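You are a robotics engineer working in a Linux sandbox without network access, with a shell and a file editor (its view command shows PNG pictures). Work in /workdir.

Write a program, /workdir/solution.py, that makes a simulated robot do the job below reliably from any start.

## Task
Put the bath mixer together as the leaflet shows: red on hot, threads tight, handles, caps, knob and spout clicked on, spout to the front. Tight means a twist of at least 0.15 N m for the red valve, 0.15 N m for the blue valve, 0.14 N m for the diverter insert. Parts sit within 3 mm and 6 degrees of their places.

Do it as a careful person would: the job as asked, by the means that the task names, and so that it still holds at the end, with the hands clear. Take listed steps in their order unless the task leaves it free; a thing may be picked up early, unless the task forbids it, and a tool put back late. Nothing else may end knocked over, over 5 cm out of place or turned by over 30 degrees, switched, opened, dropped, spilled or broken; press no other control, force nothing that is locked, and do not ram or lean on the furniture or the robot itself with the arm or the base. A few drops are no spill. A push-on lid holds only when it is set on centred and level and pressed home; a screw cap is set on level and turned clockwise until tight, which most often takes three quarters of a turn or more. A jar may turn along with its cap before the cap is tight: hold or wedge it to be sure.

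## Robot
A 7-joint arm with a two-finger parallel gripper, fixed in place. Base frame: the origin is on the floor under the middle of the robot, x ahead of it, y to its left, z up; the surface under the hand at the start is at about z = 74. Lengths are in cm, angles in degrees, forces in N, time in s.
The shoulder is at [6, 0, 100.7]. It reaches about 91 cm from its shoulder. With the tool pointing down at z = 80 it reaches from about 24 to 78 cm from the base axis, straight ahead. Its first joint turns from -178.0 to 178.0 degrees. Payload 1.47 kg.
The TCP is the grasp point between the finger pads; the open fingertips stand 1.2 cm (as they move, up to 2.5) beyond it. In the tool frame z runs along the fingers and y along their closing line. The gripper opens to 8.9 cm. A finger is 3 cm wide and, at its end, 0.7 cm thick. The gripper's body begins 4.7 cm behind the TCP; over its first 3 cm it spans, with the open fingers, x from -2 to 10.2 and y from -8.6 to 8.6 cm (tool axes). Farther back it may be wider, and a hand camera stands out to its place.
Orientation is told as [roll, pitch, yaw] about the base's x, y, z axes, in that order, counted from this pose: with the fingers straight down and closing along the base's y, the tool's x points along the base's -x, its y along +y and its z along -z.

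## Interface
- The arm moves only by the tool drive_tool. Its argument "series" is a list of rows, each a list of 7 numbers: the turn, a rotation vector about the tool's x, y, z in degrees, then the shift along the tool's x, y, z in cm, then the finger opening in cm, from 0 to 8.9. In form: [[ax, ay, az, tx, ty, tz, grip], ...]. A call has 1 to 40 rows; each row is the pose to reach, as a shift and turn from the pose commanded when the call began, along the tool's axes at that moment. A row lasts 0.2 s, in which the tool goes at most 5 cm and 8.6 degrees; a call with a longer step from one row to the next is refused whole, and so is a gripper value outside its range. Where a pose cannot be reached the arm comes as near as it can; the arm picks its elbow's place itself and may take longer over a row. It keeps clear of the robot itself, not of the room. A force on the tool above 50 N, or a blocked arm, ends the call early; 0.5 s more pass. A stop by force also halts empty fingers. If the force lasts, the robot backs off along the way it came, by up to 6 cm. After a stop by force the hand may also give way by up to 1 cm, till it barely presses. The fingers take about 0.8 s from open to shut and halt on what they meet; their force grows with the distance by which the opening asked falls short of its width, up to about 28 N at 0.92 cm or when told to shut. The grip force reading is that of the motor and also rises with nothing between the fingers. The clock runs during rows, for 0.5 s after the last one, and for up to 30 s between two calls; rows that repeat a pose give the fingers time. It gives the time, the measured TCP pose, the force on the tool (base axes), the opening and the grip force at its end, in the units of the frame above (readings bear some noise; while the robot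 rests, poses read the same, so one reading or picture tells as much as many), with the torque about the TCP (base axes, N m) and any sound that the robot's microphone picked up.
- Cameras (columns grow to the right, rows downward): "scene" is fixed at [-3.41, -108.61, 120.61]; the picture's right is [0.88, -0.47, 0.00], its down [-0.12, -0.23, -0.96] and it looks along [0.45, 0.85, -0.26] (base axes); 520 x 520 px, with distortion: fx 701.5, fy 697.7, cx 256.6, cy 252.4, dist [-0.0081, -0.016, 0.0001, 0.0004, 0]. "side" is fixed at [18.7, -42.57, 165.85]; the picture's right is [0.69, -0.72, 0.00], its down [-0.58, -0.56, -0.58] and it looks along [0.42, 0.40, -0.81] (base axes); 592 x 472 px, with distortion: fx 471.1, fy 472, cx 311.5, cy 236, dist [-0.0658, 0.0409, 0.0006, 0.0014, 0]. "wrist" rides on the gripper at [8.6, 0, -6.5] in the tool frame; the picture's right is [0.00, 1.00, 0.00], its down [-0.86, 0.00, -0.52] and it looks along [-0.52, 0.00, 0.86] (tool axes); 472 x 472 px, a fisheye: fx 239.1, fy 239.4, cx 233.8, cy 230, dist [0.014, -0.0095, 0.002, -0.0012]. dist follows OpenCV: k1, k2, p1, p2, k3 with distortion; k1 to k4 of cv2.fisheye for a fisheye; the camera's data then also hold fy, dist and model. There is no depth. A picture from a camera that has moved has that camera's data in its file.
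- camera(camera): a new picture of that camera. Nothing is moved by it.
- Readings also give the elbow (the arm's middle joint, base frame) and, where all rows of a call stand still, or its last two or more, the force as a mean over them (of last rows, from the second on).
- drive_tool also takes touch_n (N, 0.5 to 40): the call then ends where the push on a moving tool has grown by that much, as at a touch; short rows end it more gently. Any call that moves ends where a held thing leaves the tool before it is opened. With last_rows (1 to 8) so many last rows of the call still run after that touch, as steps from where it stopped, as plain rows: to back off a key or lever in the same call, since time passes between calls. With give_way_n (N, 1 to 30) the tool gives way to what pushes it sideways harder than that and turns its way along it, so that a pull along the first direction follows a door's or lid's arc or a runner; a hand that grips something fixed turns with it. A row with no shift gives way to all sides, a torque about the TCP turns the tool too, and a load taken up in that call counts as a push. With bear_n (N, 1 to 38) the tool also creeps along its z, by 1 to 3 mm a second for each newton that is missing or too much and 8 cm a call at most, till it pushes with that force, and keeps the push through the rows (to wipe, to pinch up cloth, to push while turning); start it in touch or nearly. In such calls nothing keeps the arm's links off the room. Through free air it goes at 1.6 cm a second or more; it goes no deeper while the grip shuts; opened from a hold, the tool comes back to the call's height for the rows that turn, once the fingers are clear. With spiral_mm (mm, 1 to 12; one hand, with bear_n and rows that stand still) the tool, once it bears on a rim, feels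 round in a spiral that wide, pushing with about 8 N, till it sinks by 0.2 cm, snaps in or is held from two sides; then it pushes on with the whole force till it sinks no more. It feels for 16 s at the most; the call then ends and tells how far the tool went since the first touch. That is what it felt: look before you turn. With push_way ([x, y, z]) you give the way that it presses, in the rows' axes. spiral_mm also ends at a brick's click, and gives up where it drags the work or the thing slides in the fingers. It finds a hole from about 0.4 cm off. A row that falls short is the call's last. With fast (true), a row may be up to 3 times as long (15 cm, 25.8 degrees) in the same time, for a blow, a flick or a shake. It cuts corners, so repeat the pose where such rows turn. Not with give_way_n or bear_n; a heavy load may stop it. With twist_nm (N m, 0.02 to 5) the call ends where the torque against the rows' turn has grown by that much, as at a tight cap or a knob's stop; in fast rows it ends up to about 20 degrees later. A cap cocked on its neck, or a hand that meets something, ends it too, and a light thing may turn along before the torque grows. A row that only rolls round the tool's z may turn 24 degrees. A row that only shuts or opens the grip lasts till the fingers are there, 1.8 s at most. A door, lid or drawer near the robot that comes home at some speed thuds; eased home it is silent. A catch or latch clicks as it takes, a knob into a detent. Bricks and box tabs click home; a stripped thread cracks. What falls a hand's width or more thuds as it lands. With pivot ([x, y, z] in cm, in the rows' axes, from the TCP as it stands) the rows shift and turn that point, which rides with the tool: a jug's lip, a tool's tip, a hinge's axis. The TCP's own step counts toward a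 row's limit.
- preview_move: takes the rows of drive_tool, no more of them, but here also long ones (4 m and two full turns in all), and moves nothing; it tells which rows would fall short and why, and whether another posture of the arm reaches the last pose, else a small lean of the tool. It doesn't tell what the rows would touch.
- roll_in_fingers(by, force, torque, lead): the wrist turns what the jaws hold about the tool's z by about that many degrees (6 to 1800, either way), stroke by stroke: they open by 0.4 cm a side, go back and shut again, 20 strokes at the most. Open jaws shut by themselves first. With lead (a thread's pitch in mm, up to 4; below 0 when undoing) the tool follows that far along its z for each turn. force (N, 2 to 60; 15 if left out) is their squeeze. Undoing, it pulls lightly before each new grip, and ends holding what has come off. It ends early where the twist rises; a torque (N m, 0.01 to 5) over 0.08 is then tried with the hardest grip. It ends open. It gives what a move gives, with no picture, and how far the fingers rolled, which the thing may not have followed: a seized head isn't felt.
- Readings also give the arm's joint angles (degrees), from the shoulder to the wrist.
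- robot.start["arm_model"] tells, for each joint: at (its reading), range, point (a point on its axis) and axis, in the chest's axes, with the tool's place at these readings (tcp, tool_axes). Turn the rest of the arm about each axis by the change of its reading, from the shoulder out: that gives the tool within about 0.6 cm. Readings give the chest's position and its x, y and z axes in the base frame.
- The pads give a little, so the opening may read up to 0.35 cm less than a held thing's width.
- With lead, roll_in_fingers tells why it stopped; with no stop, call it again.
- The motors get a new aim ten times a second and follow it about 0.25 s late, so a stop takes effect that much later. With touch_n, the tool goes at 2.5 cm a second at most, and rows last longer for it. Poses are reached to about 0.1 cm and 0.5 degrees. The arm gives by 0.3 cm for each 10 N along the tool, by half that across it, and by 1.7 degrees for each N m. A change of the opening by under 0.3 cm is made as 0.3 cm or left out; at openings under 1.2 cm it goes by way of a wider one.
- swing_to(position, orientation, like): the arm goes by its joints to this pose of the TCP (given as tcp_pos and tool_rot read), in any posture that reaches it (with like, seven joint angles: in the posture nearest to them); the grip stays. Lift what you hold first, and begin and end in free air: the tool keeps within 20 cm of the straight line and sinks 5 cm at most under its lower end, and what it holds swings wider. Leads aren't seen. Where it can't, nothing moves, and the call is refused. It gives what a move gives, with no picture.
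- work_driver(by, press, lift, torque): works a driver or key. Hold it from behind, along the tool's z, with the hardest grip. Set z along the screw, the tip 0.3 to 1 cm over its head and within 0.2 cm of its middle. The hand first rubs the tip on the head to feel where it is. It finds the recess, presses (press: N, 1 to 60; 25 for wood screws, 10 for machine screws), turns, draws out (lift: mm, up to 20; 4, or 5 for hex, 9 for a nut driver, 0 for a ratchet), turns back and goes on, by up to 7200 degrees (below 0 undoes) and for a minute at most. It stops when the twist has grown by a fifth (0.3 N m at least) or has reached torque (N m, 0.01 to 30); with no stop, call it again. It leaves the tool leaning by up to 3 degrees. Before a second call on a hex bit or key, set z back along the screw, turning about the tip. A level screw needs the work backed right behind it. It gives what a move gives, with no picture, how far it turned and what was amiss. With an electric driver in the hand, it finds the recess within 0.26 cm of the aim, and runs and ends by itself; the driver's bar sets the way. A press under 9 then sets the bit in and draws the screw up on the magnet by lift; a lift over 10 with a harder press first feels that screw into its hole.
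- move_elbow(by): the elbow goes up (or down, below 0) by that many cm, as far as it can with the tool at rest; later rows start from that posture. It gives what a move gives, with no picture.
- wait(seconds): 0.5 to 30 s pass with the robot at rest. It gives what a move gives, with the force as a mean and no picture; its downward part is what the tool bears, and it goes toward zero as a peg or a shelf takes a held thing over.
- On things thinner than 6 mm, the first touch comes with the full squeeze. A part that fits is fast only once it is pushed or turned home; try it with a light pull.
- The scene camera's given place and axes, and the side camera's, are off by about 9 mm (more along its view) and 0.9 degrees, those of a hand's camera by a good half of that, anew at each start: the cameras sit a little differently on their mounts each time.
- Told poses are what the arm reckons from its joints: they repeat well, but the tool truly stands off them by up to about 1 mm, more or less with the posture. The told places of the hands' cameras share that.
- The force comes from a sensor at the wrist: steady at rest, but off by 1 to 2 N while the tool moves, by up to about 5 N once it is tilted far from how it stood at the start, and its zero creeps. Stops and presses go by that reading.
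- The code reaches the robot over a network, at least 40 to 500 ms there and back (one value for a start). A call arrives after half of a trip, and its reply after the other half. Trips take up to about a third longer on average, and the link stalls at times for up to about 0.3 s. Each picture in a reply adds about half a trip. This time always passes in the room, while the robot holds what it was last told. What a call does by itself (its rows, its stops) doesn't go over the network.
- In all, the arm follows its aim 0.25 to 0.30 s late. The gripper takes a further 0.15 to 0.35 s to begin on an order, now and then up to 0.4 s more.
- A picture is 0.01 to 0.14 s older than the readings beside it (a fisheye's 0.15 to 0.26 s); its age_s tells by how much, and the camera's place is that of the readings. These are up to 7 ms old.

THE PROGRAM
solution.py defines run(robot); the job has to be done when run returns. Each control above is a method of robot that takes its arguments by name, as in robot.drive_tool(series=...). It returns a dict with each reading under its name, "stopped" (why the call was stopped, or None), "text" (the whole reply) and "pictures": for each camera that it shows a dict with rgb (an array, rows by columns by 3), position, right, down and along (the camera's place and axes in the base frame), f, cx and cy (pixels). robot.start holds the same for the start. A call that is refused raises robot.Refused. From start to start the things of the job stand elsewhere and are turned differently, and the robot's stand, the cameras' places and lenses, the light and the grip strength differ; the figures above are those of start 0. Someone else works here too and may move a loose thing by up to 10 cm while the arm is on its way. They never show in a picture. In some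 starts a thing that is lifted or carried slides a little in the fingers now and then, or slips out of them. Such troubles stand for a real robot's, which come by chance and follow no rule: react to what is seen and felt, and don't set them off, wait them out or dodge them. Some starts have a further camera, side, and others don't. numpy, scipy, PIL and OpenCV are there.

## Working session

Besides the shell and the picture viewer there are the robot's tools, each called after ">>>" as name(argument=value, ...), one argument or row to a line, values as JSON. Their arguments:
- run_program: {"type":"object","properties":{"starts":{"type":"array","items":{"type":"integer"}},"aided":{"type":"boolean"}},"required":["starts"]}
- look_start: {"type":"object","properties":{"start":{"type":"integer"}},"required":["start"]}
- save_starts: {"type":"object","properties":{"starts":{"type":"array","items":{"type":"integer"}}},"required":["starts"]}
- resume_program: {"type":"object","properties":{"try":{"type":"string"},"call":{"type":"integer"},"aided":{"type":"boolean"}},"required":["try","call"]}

Start 0 reads:
time: 0.0
tcp_pos: [41.2, 16.7, 105.09]
tool_rot: [0.0, 0.0, -0.1]
ft_force: [0.0, 0.0, 0.0]
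torque: [0.0, 0.0, 0.0]
opening: 8.87
gripper_force: 0.2
joint angles: [70.7, -22.9, -37.7, 120.4, -14.1, 78.5, -141.7]
elbow: [6.5, -8.21, 129.31]
chest position: [-0.0, -0.0, 100.69]
chest axes: [[1.0, 0.0004, 0.0], [-0.0004, 1.0, 0.0], [0.0, 0.0, 1.0]]
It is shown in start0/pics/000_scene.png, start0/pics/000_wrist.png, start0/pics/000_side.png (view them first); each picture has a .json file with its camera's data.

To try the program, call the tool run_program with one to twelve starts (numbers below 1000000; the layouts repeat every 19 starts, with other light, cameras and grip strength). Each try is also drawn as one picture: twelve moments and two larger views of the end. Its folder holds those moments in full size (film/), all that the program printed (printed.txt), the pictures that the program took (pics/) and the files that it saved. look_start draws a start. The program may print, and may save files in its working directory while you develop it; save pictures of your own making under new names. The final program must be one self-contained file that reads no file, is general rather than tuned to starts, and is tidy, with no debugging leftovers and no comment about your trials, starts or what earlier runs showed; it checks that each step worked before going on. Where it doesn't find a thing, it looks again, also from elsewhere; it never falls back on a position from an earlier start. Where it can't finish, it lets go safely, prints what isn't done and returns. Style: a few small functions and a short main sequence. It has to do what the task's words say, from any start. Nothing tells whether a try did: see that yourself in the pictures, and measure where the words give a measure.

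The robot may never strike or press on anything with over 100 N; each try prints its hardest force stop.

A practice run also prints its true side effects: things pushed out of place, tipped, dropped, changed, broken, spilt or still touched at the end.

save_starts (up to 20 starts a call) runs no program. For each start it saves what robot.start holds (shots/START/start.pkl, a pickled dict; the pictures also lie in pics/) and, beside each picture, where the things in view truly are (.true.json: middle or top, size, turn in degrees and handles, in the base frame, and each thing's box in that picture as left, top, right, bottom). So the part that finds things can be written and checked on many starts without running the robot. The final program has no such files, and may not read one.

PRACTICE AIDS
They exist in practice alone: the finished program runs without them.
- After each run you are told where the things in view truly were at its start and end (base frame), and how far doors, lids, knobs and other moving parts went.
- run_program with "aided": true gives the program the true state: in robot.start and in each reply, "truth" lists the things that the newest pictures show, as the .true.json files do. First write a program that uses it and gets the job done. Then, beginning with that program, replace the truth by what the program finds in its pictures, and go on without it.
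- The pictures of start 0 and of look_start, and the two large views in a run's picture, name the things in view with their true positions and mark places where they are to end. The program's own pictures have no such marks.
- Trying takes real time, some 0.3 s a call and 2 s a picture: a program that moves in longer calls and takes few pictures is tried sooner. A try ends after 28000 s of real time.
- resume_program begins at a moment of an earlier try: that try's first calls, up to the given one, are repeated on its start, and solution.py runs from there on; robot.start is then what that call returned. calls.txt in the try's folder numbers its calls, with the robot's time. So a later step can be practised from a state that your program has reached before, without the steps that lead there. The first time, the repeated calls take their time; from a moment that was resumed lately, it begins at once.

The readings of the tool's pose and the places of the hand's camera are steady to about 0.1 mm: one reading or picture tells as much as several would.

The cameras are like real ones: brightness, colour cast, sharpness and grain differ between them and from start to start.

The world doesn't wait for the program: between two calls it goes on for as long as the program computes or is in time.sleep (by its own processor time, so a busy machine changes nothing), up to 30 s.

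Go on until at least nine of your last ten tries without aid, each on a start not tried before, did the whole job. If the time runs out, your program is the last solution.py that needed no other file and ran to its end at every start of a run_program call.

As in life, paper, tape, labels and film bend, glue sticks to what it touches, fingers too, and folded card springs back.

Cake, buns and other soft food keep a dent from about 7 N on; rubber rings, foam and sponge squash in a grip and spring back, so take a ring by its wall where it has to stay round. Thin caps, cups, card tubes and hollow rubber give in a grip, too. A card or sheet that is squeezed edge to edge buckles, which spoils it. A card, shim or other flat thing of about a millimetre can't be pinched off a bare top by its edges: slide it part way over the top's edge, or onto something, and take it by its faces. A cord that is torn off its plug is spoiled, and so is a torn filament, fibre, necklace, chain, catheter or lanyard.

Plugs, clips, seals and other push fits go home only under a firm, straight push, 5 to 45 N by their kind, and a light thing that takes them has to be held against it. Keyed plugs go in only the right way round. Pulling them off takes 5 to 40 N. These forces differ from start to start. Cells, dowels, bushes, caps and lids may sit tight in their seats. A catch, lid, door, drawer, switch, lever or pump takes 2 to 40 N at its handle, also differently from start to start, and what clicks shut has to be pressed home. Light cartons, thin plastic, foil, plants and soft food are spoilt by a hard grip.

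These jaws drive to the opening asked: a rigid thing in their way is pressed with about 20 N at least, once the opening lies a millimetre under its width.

```bash
cd /workdir; ls -laR . | head -50; nproc; free -g; python3 -c "import cv2, scipy, numpy; print(cv2.__version__, scipy.__version__, numpy.__version__)"; pip list 2>/dev/null
```

```text
.:
total 16
drwxr-xr-x  4 agent agent 4096 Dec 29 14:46 .
drwxr-xr-x 22 root  root  4096 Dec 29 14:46 ..
drwxr-xr-x  2 agent agent 4096 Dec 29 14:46 pics
drwxr-xr-x  3 agent agent 4096 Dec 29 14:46 start0

./pics:
total 8
drwxr-xr-x 2 agent agent 4096 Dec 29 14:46 .
drwxr-xr-x 4 agent agent 4096 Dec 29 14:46 ..

./start0:
total 12
drwxr-xr-x 3 agent agent 4096 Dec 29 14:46 .
drwxr-xr-x 4 agent agent 4096 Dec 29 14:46 ..
drwxr-xr-x 2 agent agent 4096 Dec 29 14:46 pics

./start0/pics:
total 1084
drwxr-xr-x 2 agent agent   4096 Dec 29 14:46 .
drwxr-xr-x 3 agent agent   4096 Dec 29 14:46 ..
-rw-r--r-- 1 agent agent    276 Jan  1  1970 000_scene.json
-rw-r--r-- 1 agent agent 351129 Jan  1  1970 000_scene.png
-rw-r--r-- 1 agent agent    273 Jan  1  1970 000_side.json
-rw-r--r-- 1 agent agent 447101 Jan  1  1970 000_side.png
-rw-r--r-- 1 agent agent    265 Jan  1  1970 000_wrist.json
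-rw-r--r-- 1 agent agent 285699 Jan  1  1970 000_wrist.png
2
               total        used        free      shared  buff/cache   available
Mem:               3           0           3           0           0           3
Swap:              0           0           0
4.12.0 1.16.1 2.3.5
```

View /workdir/start0/pics/000_scene.png

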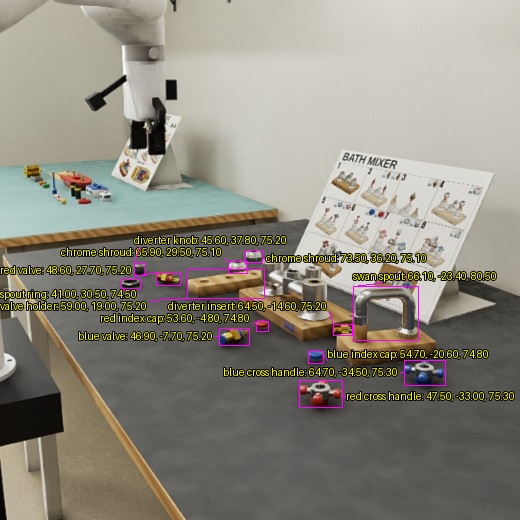

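View /workdir/start0/pics/000_wrist.png

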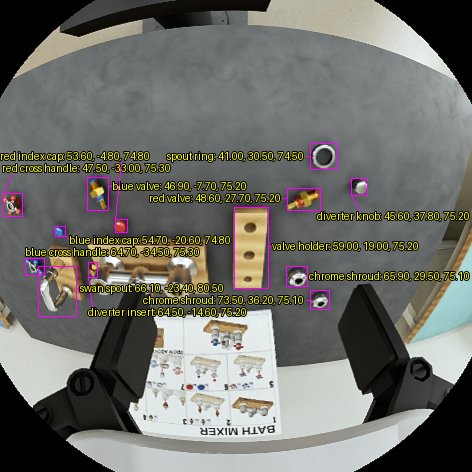

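View /workdir/start0/pics/000_side.png

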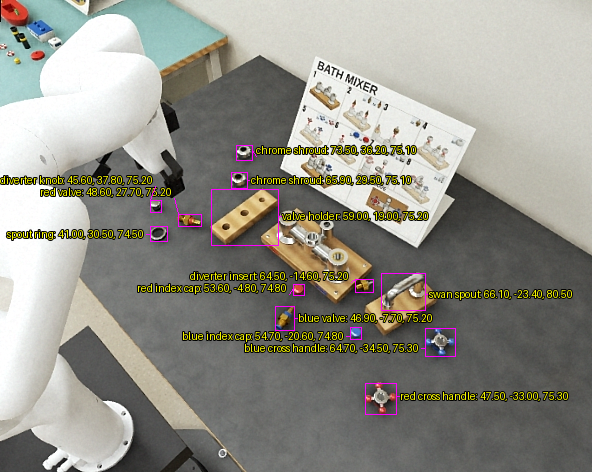

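>>> save_starts(
  starts=[0,1,2,3,4,5,6,7,8,9,10,11,12,13,14,15,16,17,18],
)

```text
shots/0: start.pkl, pics/000_scene.true.json, pics/000_wrist.true.json, pics/000_side.true.json
shots/1: start.pkl, pics/000_scene.true.json, pics/000_wrist.true.json, pics/000_side.true.json
shots/2: start.pkl, pics/000_scene.true.json, pics/000_wrist.true.json, pics/000_side.true.json
shots/3: start.pkl, pics/000_scene.true.json, pics/000_wrist.true.json, pics/000_side.true.json
shots/4: start.pkl, pics/000_scene.true.json, pics/000_wrist.true.json, pics/000_side.true.json
shots/5: start.pkl, pics/000_scene.true.json, pics/000_wrist.true.json, pics/000_side.true.json
shots/6: start.pkl, pics/000_scene.true.json, pics/000_wrist.true.json, pics/000_side.true.json
shots/7: start.pkl, pics/000_scene.true.json, pics/000_wrist.true.json, pics/000_side.true.json
shots/8: start.pkl, pics/000_scene.true.json, pics/000_wrist.true.json, pics/000_side.true.json
shots/9: start.pkl, pics/000_scene.true.json, pics/000_wrist.true.json, pics/000_side.true.json
shots/10: start.pkl, pics/000_scene.true.json, pics/000_wrist.true.json, pics/000_side.true.json
shots/11: start.pkl, pics/000_scene.true.json, pics/000_wrist.true.json, pics/000_side.true.json
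shots/12: start.pkl, pics/000_scene.true.json, pics/000_wrist.true.json, pics/000_side.true.json
shots/13: start.pkl, pics/000_scene.true.json, pics/000_wrist.true.json, pics/000_side.true.json
shots/14: start.pkl, pics/000_scene.true.json, pics/000_wrist.true.json, pics/000_side.true.json
shots/15: start.pkl, pics/000_scene.true.json, pics/000_wrist.true.json, pics/000_side.true.json
shots/16: start.pkl, pics/000_scene.true.json, pics/000_wrist.true.json, pics/000_side.true.json
shots/17: start.pkl, pics/000_scene.true.json, pics/000_wrist.true.json, pics/000_side.true.json
shots/18: start.pkl, pics/000_scene.true.json, pics/000_wrist.true.json, pics/000_side.true.json
```

```bash
cd /workdir; cat start0/pics/*.json; echo; ls shots shots/0 shots/0/pics; cat shots/0/pics/*side*.true.json
```

```text
{"position": [-3.41, -108.61, 120.61], "right": [0.8827, -0.4699, 0.0], "down": [-0.1237, -0.2324, -0.9647], "along": [0.4533, 0.8516, -0.2632], "f": 701.5, "cx": 256.6, "cy": 252.4, "fy": 697.7, "dist": [-0.0081, -0.016, 0.0001, 0.0004, 0], "model": "radial", "age_s": 0.079}{"position": [18.7, -42.57, 165.85], "right": [0.6947, -0.7193, 0.0], "down": [-0.5849, -0.5649, -0.582], "along": [0.4186, 0.4043, -0.8132], "f": 471.1, "cx": 311.5, "cy": 236.0, "fy": 472.0, "dist": [-0.0658, 0.0409, 0.0006, 0.0014, 0], "model": "radial", "age_s": 0.052}{"position": [32.59, 16.77, 111.54], "right": [0.0018, 1.0, 0.0005], "down": [0.856, -0.0017, 0.517], "along": [0.517, -0.0005, -0.856], "f": 239.1, "cx": 233.8, "cy": 230.0, "fy": 239.4, "dist": [0.014, -0.0095, 0.002, -0.0012], "model": "fisheye", "age_s": 0.257}
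shots:
0
1
10
11
12
13
14
15
16
17
18
2
3
4
5
6
7
8
9

shots/0:
pics
start.pkl

shots/0/pics:
000_scene.json
000_scene.png
000_scene.true.json
000_side.json
000_side.png
000_side.true.json
000_wrist.json
000_wrist.png
000_wrist.true.json
{"time_s": 0.0, "things": [{"name": "chrome shroud", "centre": [73.5, 36.2, 75.1], "size": [4.1, 4.1, 2.2], "yaw": 170.0, "tilt": 0, "foot_top_z": [74.0, 76.2], "box": [236, 145, 252, 160]}, {"name": "chrome shroud", "centre": [65.9, 29.5, 75.1], "size": [4.1, 4.1, 2.2], "yaw": -47.0, "tilt": 0, "foot_top_z": [74.0, 76.2], "box": [231, 172, 247, 188]}, {"name": "spout ring", "centre": [41.0, 30.5, 74.5], "size": [3.9, 3.9, 1.0], "yaw": -169.0, "tilt": 0, "foot_top_z": [74.0, 75.0], "box": [150, 226, 167, 241]}, {"name": "red valve", "centre": [48.6, 27.7, 75.2], "size": [2.4, 2.8, 5.8], "yaw": 149.0, "tilt": 90, "foot_top_z": [74.0, 76.4], "box": [178, 214, 201, 226]}, {"name": "blue valve", "centre": [46.9, -7.7, 75.2], "size": [2.4, 2.8, 5.8], "yaw": -137.0, "tilt": 90, "foot_top_z": [74.0, 76.4], "box": [275, 306, 294, 330]}, {"name": "red cross handle", "centre": [47.5, -33.0, 75.3], "size": [5.9, 5.9, 2.6], "yaw": 48.0, "tilt": 0, "foot_top_z": [74.0, 76.6], "box": [365, 383, 396, 414]}, {"name": "blue cross handle", "centre": [64.7, -34.5, 75.3], "size": [5.9, 5.9, 2.6], "yaw": -135.0, "tilt": 0, "foot_top_z": [74.0, 76.6], "box": [425, 328, 455, 356]}, {"name": "red index cap", "centre": [53.6, -4.8, 74.8], "size": [2.3, 2.3, 1.6], "yaw": -36.0, "tilt": 0, "foot_top_z": [74.0, 75.6], "box": [293, 284, 304, 295]}, {"name": "blue index cap", "centre": [54.7, -20.6, 74.8], "size": [2.3, 2.3, 1.6], "yaw": -38.0, "tilt": 0, "foot_top_z": [74.0, 75.6], "box": [350, 327, 361, 339]}, {"name": "diverter insert", "centre": [64.5, -14.6, 75.2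], "size": [2.5, 2.5, 4.1], "yaw": 154.0, "tilt": 90, "foot_top_z": [74.0, 76.5], "box": [355, 279, 373, 292]}, {"name": "diverter knob", "centre": [45.6, 37.8, 75.2], "size": [2.4, 2.4, 2.4], "yaw": 153.0, "tilt": 0, "foot_top_z": [74.0, 76.4], "box": [150, 200, 161, 212]}, {"name": "swan spout", "centre": [66.1, -23.4, 80.5], "size": [3.3, 11.3, 11.0], "yaw": -103.0, "tilt": 0, "foot_top_z": [75.0, 86.0], "box": [381, 273, 425, 310]}, {"name": "valve holder", "centre": [59.0, 19.0, 75.2], "size": [5.6, 17.0, 2.4], "yaw": -90.0, "tilt": 0, "foot_top_z": [74.0, 76.4], "box": [211, 189, 278, 245]}]}
```

```bash
cd /workdir; cat > show.py <<'EOF'
import pickle, json, numpy as np
d=pickle.load(open('shots/0/start.pkl','rb'))
for k,v in d.items():
    if k=='pictures':
        for c,p in v.items(): print(c,{a:(b if a!='rgb' else b.shape) for a,b in p.items()})
    else: print(k,v)
for s in range(19):
    d=pickle.load(open(f'shots/{s}/start.pkl','rb'))
    print('==',s,d['tcp_pos'],d['tool_rot'],list(d['pictures']), d.get('chest position', d.get('chest_position')))
    T={}
    for c in ['wrist','scene','side']:
        try: t=json.load(open(f'shots/{s}/pics/000_{c}.true.json'))
        except: continue
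        for x in t['things']: T[(x['name'],tuple(x['centre']))]=x
    for k in sorted(T):
        x=T[k]; print('   ',x['name'],x['centre'],x['size'],x['yaw'],x['tilt'],x['foot_top_z'], {a:b for a,b in x.items() if a not in('name','centre','size','yaw','tilt','foot_top_z','box')} or '')
EOF
python3 show.py | cut -c1-1500 | head -150
```

```text
stopped None
text time: 0.0
tcp_pos: [41.2, 16.7, 105.09]
tool_rot: [0.0, 0.0, -0.1]
ft_force: [0.0, 0.0, 0.0]
torque: [0.0, 0.0, 0.0]
opening: 8.87
gripper_force: 0.2
joint angles: [70.7, -22.9, -37.7, 120.4, -14.1, 78.5, -141.7]
elbow: [6.5, -8.21, 129.31]
chest position: [-0.0, -0.0, 100.69]
chest axes: [[1.0, 0.0004, 0.0], [-0.0004, 1.0, 0.0], [0.0, 0.0, 1.0]]
time 0.0
tcp_pos [41.2, 16.7, 105.09]
tool_rot [0.0, 0.0, -0.1]
ft_force [0.0, 0.0, 0.0]
torque [0.0, 0.0, 0.0]
opening 8.87
gripper_force 0.2
joint angles [70.7, -22.9, -37.7, 120.4, -14.1, 78.5, -141.7]
elbow [6.5, -8.21, 129.31]
chest position [-0.0, -0.0, 100.69]
chest axes [[1.0, 0.0004, 0.0], [-0.0004, 1.0, 0.0], [0.0, 0.0, 1.0]]
scene {'position': array([  -3.41, -108.61,  120.61]), 'right': array([ 0.8827, -0.4699,  0.    ]), 'down': array([-0.1237, -0.2324, -0.9647]), 'along': array([ 0.4533,  0.8516, -0.2632]), 'f': 701.5, 'cx': 256.6, 'cy': 252.4, 'fy': 697.7, 'dist': array([-0.0081, -0.016 ,  0.0001,  0.0004,  0.    ]), 'model': 'radial', 'age_s': 0.079, 'rgb': (520, 520, 3)}
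wrist {'position': array([ 32.59,  16.77, 111.54]), 'right': array([1.8e-03, 1.0e+00, 5.0e-04]), 'down': array([ 0.856 , -0.0017,  0.517 ]), 'along': array([ 5.17e-01, -5.00e-04, -8.56e-01]), 'f': 239.1, 'cx': 233.8, 'cy': 230.0, 'fy': 239.4, 'dist': array([ 0.014 , -0.0095,  0.002 , -0.0012]), 'model': 'fisheye', 'age_s': 0.257, 'rgb': (472, 472, 3)}
side {'position': array([ 18.7 , -42.57, 165.85]), 'right': array([ 0.6947, -0.7193,  0.    ]), 'down': array([-0.5849, -0.5649, -0.582 ]), 'along': array([ 0.4186,  0.4043, -0.8132]), 'f': 471.1, 'cx': 311.5, 'cy': 236.0, 'fy': 472.0, 'dist': array([-0.0658,  0.0409,  0.0006,  0.0014,  0.    ]), 'model': 'radial', 'age_s': 0.052, 'rgb': (472, 592, 3)}
arm_model {'at': [70.74, -22.92, -37.65, 120.43, -14.05, 78.45, -141.66], 'range': [[-175.0, 175.0], [-116.0, 118.0], [-175.0, 175.0], [-3.0, 181.0], [-175.0, 175.0], [-95.0, 178.0], [-175.0, 175.0]], 'point': [[6.0, 0.0, 0.0], [6.0, 0.0, 0.0], [2.24, -10.77, 26.99], [6.53, -8.21, 28.61], [35.24, 12.0, 29.1], [35.24, 12.0, 29.1], [41.21, 16.69, 19.39]], 'axis': [[0.0, 0.0, 1.0], [-0.944, 0.3299, 0.0], [-0.1285, -0.3676, 0.9211], [-0.5618, 0.7924, 0.2379], [0.7697, 0.606, -0.2007], [-0.6186, 0.7857, 0.0], [-0.0004, -0.0004, -1.0]], 'slides': [False, False, False, False, False, False, False], 'tcp': [41.2, 16.69, 4.41], 'tool_axes': [[-1.0, 0.0022, 0.0004], [0.0022, 1.0, -0.0004], [-0.0004, -0.0004, -1.0]]}
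== 0 [41.2, 16.7, 105.09] [0.0, 0.0, -0.1] ['scene', 'wrist', 'side'] [-0.0, -0.0, 100.69]
    blue cross handle [64.7, -34.5, 75.3] [5.9, 5.9, 2.6] -135.0 0 [74.0, 76.6] 
    blue index cap [54.7, -20.6, 74.8] [2.3, 2.3, 1.6] -38.0 0 [74.0, 75.6] 
    blue valve [46.9, -7.7, 75.2] [2.4, 2.8, 5.8] -137.0 90 [74.0, 76.4] 
    chrome shroud [65.9, 29.5, 75.1] [4.1, 4.1, 2.2] -47.0 0 [74.0, 76.2] 
    chrome shroud [73.5, 36.2, 75.1] [4.1, 4.1, 2.2] 170.0 0 [74.0, 76.2] 
    diverter insert [64.5, -14.6, 75.2] [2.5, 2.5, 4.1] 154.0 90 [74.0, 76.5] 
    diverter knob [45.6, 37.8, 75.2] [2.4, 2.4, 2.4] 153.0 0 [74.0, 76.4] 
    red cross handle [47.5, -33.0, 75.3] [5.9, 5.9, 2.6] 48.0 0 [74.0, 76.6] 
    red index cap [53.6, -4.8, 74.8] [2.3, 2.3, 1.6] -36.0 0 [74.0, 75.6] 
    red valve [48.6, 27.7, 75.2] [2.4, 2.8, 5.8] 149.0 90 [74.0, 76.4] 
    spout ring [41.0, 30.5, 74.5] [3.9, 3.9, 1.0] -169.0 0 [74.0, 75.0] 
    swan spout [66.1, -23.4, 80.5] [3.3, 11.3, 11.0] -103.0 0 [75.0, 86.0] 
    valve holder [59.0, 19.0, 75.2] [5.6, 17.0, 2.4] -90.0 0 [74.0, 76.4] 
== 1 [41.7, -20.09, 108.88] [0.0, 0.0, 0.0] ['scene', 'wrist', 'side'] [-0.0, -0.02, 100.69]
    blue cross handle [55.2, -42.7, 75.3] [5.9, 5.9, 2.6] -84.0 0 [74.0, 76.6] 
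    blue index cap [51.4, -26.3, 74.8] [2.3, 2.3, 1.6] -102.0 0 [74.0, 75.6] 
    blue valve [77.3, -8.0, 75.2] [2.4, 2.8, 5.8] 168.0 90 [74.0, 76.4] 
    chrome shroud [45.1, 18.3, 75.1] [4.1, 4.1, 2.2] -48.0 0 [74.0, 76.2] 
    chrome shroud [62.7, 31.8, 75.1] [4.1, 4.1, 2.2] 178.0 0 [74.0, 76.2] 
    diverter insert [64.7, 5.4, 75.2] [2.5, 2.5, 4.1] -19.0 90 [74.0, 76.5] 
    diverter knob [51.4, -5.9, 75.2] [2.4, 2.4, 2.4] -9.0 0 [74.0, 76.4] 
    red cross handle [42.2, -36.6, 75.3] [5.9, 5.9, 2.6] -82.0 0 [74.0, 76.6] 
    red index cap [45.0, -13.6, 74.8] [2.3, 2.3, 1.6] 173.0 0 [74.0, 75.6] 
    red valve [77.7, 5.0, 75.2] [2.4, 2.8, 5.8] -90.0 90 [74.0, 76.4] 
    spout holder [64.8, -30.4, 76.9] [6.8, 14.4, 5.8] -83.0 0 [74.0, 79.8] 
    spout ring [76.8, 17.7, 74.5] [3.9, 3.9, 1.0] -141.0 0 [74.0, 75.0] 
    swan spout [64.6, -30.4, 80.5] [3.3, 11.3, 11.0] -83.0 0 [75.0, 86.0] 
    valve holder [53.1, 5.9, 75.2] [5.6, 17.0, 2.4] -68.0 0 [74.0, 76.4] 
== 2 [29.15, -36.9, 103.16] [0.0, -0.1, 0.0] ['scene', 'wrist', 'side'] [-0.01, -0.0, 100.7]
    blue cross handle [60.2, -43.5, 75.3] [5.9, 5.9, 2.6] -29.0 0 [74.0, 76.6] 
    blue index cap [52.1, -14.1, 74.8] [2.3, 2.3, 1.6] -98.0 0 [74.0, 75.6] 
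    blue valve [46.4, 17.7, 75.2] [2.4, 2.8, 5.8] -63.0 90 [74.0, 76.4] 
    chrome shroud [43.3, 3.0, 75.1] [4.1, 4.1, 2.2] -140.0 0 [74.0, 76.2] 
    chrome shroud [74.2, -8.2, 75.1] [4.1, 4.1, 2.2] 85.0 0 [74.0, 76.2] 
    diverter insert [61.2, 31.7, 75.2] [2.5, 2.5, 4.1] -178.0 90 [74.0, 76.5] 
    diverter knob [60.3, 15.3, 75.2] [2.4, 2.4, 2.4] -35.0 0 [74.0, 76.4] 
    red cross handle [48.3, -39.3, 75.3] [5.9, 5.9, 2.6] -95.0 0 [74.0, 76.6] 
    red index cap [52.8, -8.1, 74.8] [2.3, 2.3, 1.6] 14.0 0 [74.0, 75.6] 
    red valve [73.4, -17.0, 75.2] [2.4, 2.8, 5.8] 158.0 90 [74.0, 76.4] 
    spout holder [47.3, -28.5, 76.9] [6.8, 14.4, 5.8] -113.0 0 [74.0, 79.8] 
    spout ring [40.8, -16.8, 74.5] [3.9, 3.9, 1.0] 48.0 0 [74.0, 75.0] 
    swan spout [47.2, -28.4, 80.5] [3.3, 11.3, 11.0] -113.0 0 [75.0, 86.0] 
== 3 [53.3, 3.23, 104.3] [0.0, 0.0, 0.0] ['scene', 'wrist', 'side'] [0.0, 0.0, 100.71]
    blue cross handle [69.1, -29.5, 75.3] [5.9, 5.9, 2.6] -69.0 0 [74.0, 76.6] 
    blue index cap [58.4, -15.5, 74.8] [2.3, 2.3, 1.6] 84.0 0 [74.0, 75.6] 
    blue valve [39.8, 12.6, 75.2] [2.4, 2.8, 5.8] -166.0 90 [74.0, 76.4] 
    chrome shroud [40.3, 34.6, 75.1] [4.1, 4.1, 2.2] -114.0 0 [74.0, 76.2] 
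    chrome shroud [42.9, 0.9, 75.1] [4.1, 4.1, 2.2] 144.0 0 [74.0, 76.2] 
    diverter insert [76.0, 16.5, 75.2] [2.5, 2.5, 4.1] -115.0 90 [74.0, 76.5] 
    diverter knob [63.8, 29.0, 75.2] [2.4, 2.4, 2.4] -79.0 0 [74.0, 76.4] 
    leaflet [89.8, 5.3, 87.3] [42.0, 19.3, 26.5] -91.0 0 [74.0, 100.5] 
    red cross handle [49.4, -25.8, 75.3] [5.9, 5.9, 2.6] -74.0 0 [74.0, 76.6] 
    red index cap [57.2, -5.1, 74.8] [2.3, 2.3, 1.6] -70.0 0 [74.0, 75.6] 
    red valve [56.2, 8.8, 75.2] [2.4, 2.8, 5.8] -136.0 90 [74.0, 76.4] 
    spout holder [69.3, -20.1, 76.9] [6.8, 14.4, 5.8] -92.0 0 [74.0, 79.8] 
    spout ring [76.0, -11.8, 74.5] [3.9, 3.9, 1.0] -92.0 0 [74.0, 75.0] 
    swan spout [69.1, -20.1, 80.5] [3.3, 11.3, 11.0] -92.0 0 [75.0, 86.0] 
    valve holder [65.7, 21.1, 75.2] [5.6, 17.0, 2.4] -87.0 0 [74.0, 76.4] 
== 4 [43.84, -14.85, 108.32] [-0.1, 0.0, 0.1] ['scene', 'wrist', 'side'] [0.01, 0.0, 100.7]
    blue cross handle [63.0, -35.4, 75.3] [5.9, 5.9, 2.6] -58.0 0 [74.0, 76.6] 
    blue index cap [51.3, -9.1, 74.8] [2.3, 2.3, 1.6] 88.0 0 [74.0, 75.6] 
    blue valve [44.9, 4.8, 75.2] [2.4, 2.8, 5.8] -44.0 90 [74.0, 76.4] 
    chrome shroud [72.2, 16.2, 75.1] [4.1, 4.1, 2.2] 138.0 0 [74.0, 76.2] 
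    chrome shroud [73.6, 1.2, 75.1] [4.1, 4.1, 2.2] 21.0 0 [74.0, 76.2] 
    diverter insert [54.0, -1.7, 75.4] [2.5, 2.5, 4.1] -172.0 63 [73.2, 77.6] 
    diverter knob [50.5, 24.8, 75.2] [2.4, 2.4, 2.4] 2.0 0 [74.0, 76.4] 
    red cross handle [48.9, -35.6, 75.3] [5.9, 5.9, 2.6] 27.0 0 [74.0, 76.6] 
    red index cap [51.5, -1.1, 74.8] [2.3, 2.3, 1.6] -99.0 0 [74.0, 75.6] 
    red valve [68.4, 38.1, 75.2] [2.4, 2.8, 5.8] 96.0 90 [74.0, 76.4] 
    spout holder [59.0, -21.0, 76.9] [6.8, 14.4, 5.8] -90.0 0 [74.0, 79.8] 
    spout ring [41.6, -17.4, 74.5] [3.9, 3.9, 1.0] -175.0 0 [74.0, 75.0] 
    swan spout [59.4, -13.2, 77.1] [3.3, 11.3, 11.0] -114.0 40 [69.8, 84.4] 
== 5 [43.82, -14.77, 104.16] [0.3, -0.1, -0.3] ['scene', 'wrist', 'side'] [-0.0, -0.01, 100.71]
    blue cross handle [69.7, -31.4, 75.3] [5.9, 5.9, 2.6] -34.0 0 [74.0, 76.6] 
    blue index cap [39.5, -11.2, 74.8] [2.3, 2.3, 1.6] 79.0 0 [74.0, 75.6] 
    blue valve [59.1, 26.6, 75.2] [2.4, 2.8, 5.8] 65.0 90 [74.0, 76.4] 
    chrome shroud [39.6, 4.6, 75.1] [4.1, 4.1, 2.2] -176.0 0 [74.0, 76.2] 
    chrome shroud [66.4, 45.2, 75.1] [4.1, 4.1, 2.2] -179.0 0 [74.0, 76.2] 
    diverter insert [47.7, 7.9, 75.2] [2.5, 2.5, 4.1] 147.0 90 [74.0, 76.5] 
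    diverter knob [60.4, 34.8, 75.2] [2.4, 2.4, 2.4] 20.0 0 [74.0, 76.4] 
    red cross handle [52.2, -27.4, 75.3] [5.9, 5.9, 2.6] -53.0 0 [74.0, 76.6] 
    red index cap [47.1, -1.6, 74.8] [2.3, 2.3, 1.6] 89.0 0 [74.0, 75.6] 
    red valve [37.7, 19.3, 75.2] [2.4, 2.8, 5.8] 14.0 90 [74.0, 76.4] 
    spout holder [66.0, -21.2, 76.9] [6.8, 14.4, 5.8] -89.0 0 [74.0, 79.8] 
    spout ring [72.2, 7.4, 74.5] [3.9, 3.9, 1.0] -160.0 0 [74.0, 75.0] 
    swan spout [65.8, -21.2, 80.5] [3.3, 11.3, 11.0] -89.0 0 [75.0, 86.0] 
== 6 [41.53, -18.36, 106.77] [0.0, 0.0, 0.0] ['scene', 'wrist', 'side'] [0.01, 0.0, 100.71]
    blue cross handle [69.5, -43.7, 75.3] [5.9, 5.9, 2.6] -51.0 0 [74.0, 76.6] 
    blue index cap [54.8, -23.9, 74.8] [2.3, 2.3, 1.6] 56.0 0 [74.0, 75.6] 
    blue valve [48.2, 27.1, 75.2] [2.4, 2.8, 5.8] -28.0 90 [74.0, 76.4] 
    chrome shroud [45.9, 8.1, 75.1] [4.1, 4.1, 2.2] 158.0 0 [74.0, 76.2] 
    chrome shroud [74.8, 29.9, 75.1] [4.1, 4.1, 2.2] 32.0 0 [74.0, 76.2] 
    diverter insert [57.0, 34.3, 75.2] [2.5, 2.5, 4.1] -17.0 90 [74.0, 76.5] 
    diverter knob [59.1, 26.1, 75.2] [2.4, 2.4, 2.4] -91.0 0 [74.0, 76.4] 
    red cross handle [52.7, -40.6, 75.3] [5.9, 5.9, 2.6] -100.0 0 [74.0, 76.6] 
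    red index cap [46.6, -9.0, 74.8] [2.3, 2.3, 1.6] 11.0 0 [74.0, 75.6] 
    red valve [48.4, 17.8, 75.2] [2.4, 2.8, 5.8] 177.0 90 [74.0, 76.4] 
    spout holder [58.2, -31.4, 76.9] [6.8, 14.4, 5.8] -91.0 0 [74.0, 79.8] 
    spout ring [43.0, -20.3, 74.5] [3.9, 3.9, 1.0] -158.0 0 [74.0, 75.0] 
    swan spout [58.0, -31.4, 80.5] [3.3, 11.3, 11.0] -91.0 0 [75.0, 86.0] 
== 7 [42.37, 24.22, 105.84] [0.0, 0.0, 0.0] ['scene', 'wrist', 'side'] [-0.01, 0.01, 100.68]
    blue cross handle [79.6, -33.6, 75.3] [5.9, 5.9, 2.6] -38.0 0 [74.0, 76.6] 
    blue index cap [58.3, -14.6, 74.8] [2.3, 2.3, 1.6] 124.0 0 [74.0, 75.6] 
    blue valve [58.2, 25.8, 75.2] [2.4, 2.8, 5.8] 136.0 90 [74.0, 76.4] 
    chrome shroud [52.8, -2.0, 75.1] [4.1, 4.1, 2.2] 177.0 0 [74.0, 76.2] 
    chrome shroud [64.9, 22.7, 75.1] [4.1, 4.1, 2.2] -52.0 0 [74.0, 76.2] 
    diverter insert [50.4, -11.3, 75.2] [2.5, 2.5, 4.1] -30.0 90 [74.0, 76.5] 
    diverter knob [60.1, 36.5, 75.2] [2.4, 2.4, 2.4] -131.0 0 [74.0, 76.4] 
    red cross handle [44.4, -29.4, 75.3] [5.9, 5.9, 2.6] -49.0 0 [74.0, 76.6] 
    red index cap [57.8, -9.5, 74.8] [2.3, 2.3, 1.6] 124.0 0 [74.0, 75.6] 
    red valve [45.2, -0.6, 75.2] [2.4, 2.8, 5.8] -178.0 90 [74.0, 76.4] 
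    spout ring [80.3, 5.1, 74.5] [3.9, 3.9, 1.0] 26.0 0 [74.0, 75.0] 
    swan spout [65.7, -26.0, 80.5] [3.3, 11.3, 11.0] -83.0 0 [75.0, 86.0] 
    valve holder [64.0, 14.0, 75.2] [5.6, 17.0, 2.4] -90.0 0 [74.0, 76.4] 
== 8 [36.51, -19.08, 108.72] [0.1, 0.1, 0.1] ['scene', 'wrist', 'side'] [-0.01, -0.01, 100.69]
    blue cross handle [78.2, -36.1, 75.3] [5.9, 5.9, 2.6] -92.0 0 [74.0, 76.6] 
    blue index cap [48.8, -22.6, 74.8] [2.3, 2.3, 1.6] 18.0 0 [74.0, 75.6] 
    blue valve [47.5, 21.3, 75.2] [2.4, 2.8, 5.8] -62.0 90 [74.0, 76.4] 
    chrome shroud [57.3, 21.6, 75.1] [4.1, 4.1, 2.2] -129.0 0 [74.0, 76.2] 
    chrome shroud [66.4, 16.6, 75.1] [4.1, 4.1, 2.2] 164.0 0 [74.0, 76.2] 
    diverter insert [49.9, -5.1, 75.2] [2.5, 2.5, 4.1] 60.0 90 [74.0, 76.5] 
    diverter knob [54.2, 32.0, 75.2] [2.4, 2.4, 2.4] -70.0 0 [74.0, 76.4] 
```

```bash
cd /workdir; python3 -c "
import cv2,numpy as np
for c,n in (('wrist',472),):
    ims=[cv2.imread(f'shots/{s}/pics/000_{c}.png') for s in range(19)]
    print([i.shape for i in ims])
    ims=[cv2.resize(i,(472,472)) for i in ims]+[np.zeros((472,472,3),np.uint8)]
    cv2.imwrite('/tmp/w1.png',np.vstack([np.hstack(ims[i*4:i*4+4]) for i in range(3)]))
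    cv2.imwrite('/tmp/w2.png',np.vstack([np.hstack(ims[i*4:i*4+4]) for i in range(3,5)]))
"
```

```text
[(472, 472, 3), (472, 472, 3), (472, 472, 3), (472, 472, 3), (472, 472, 3), (472, 472, 3), (472, 472, 3), (472, 472, 3), (472, 472, 3), (472, 472, 3), (472, 472, 3), (472, 472, 3), (472, 472, 3), (472, 472, 3), (472, 472, 3), (472, 472, 3), (472, 472, 3), (472, 472, 3), (472, 472, 3)]
```

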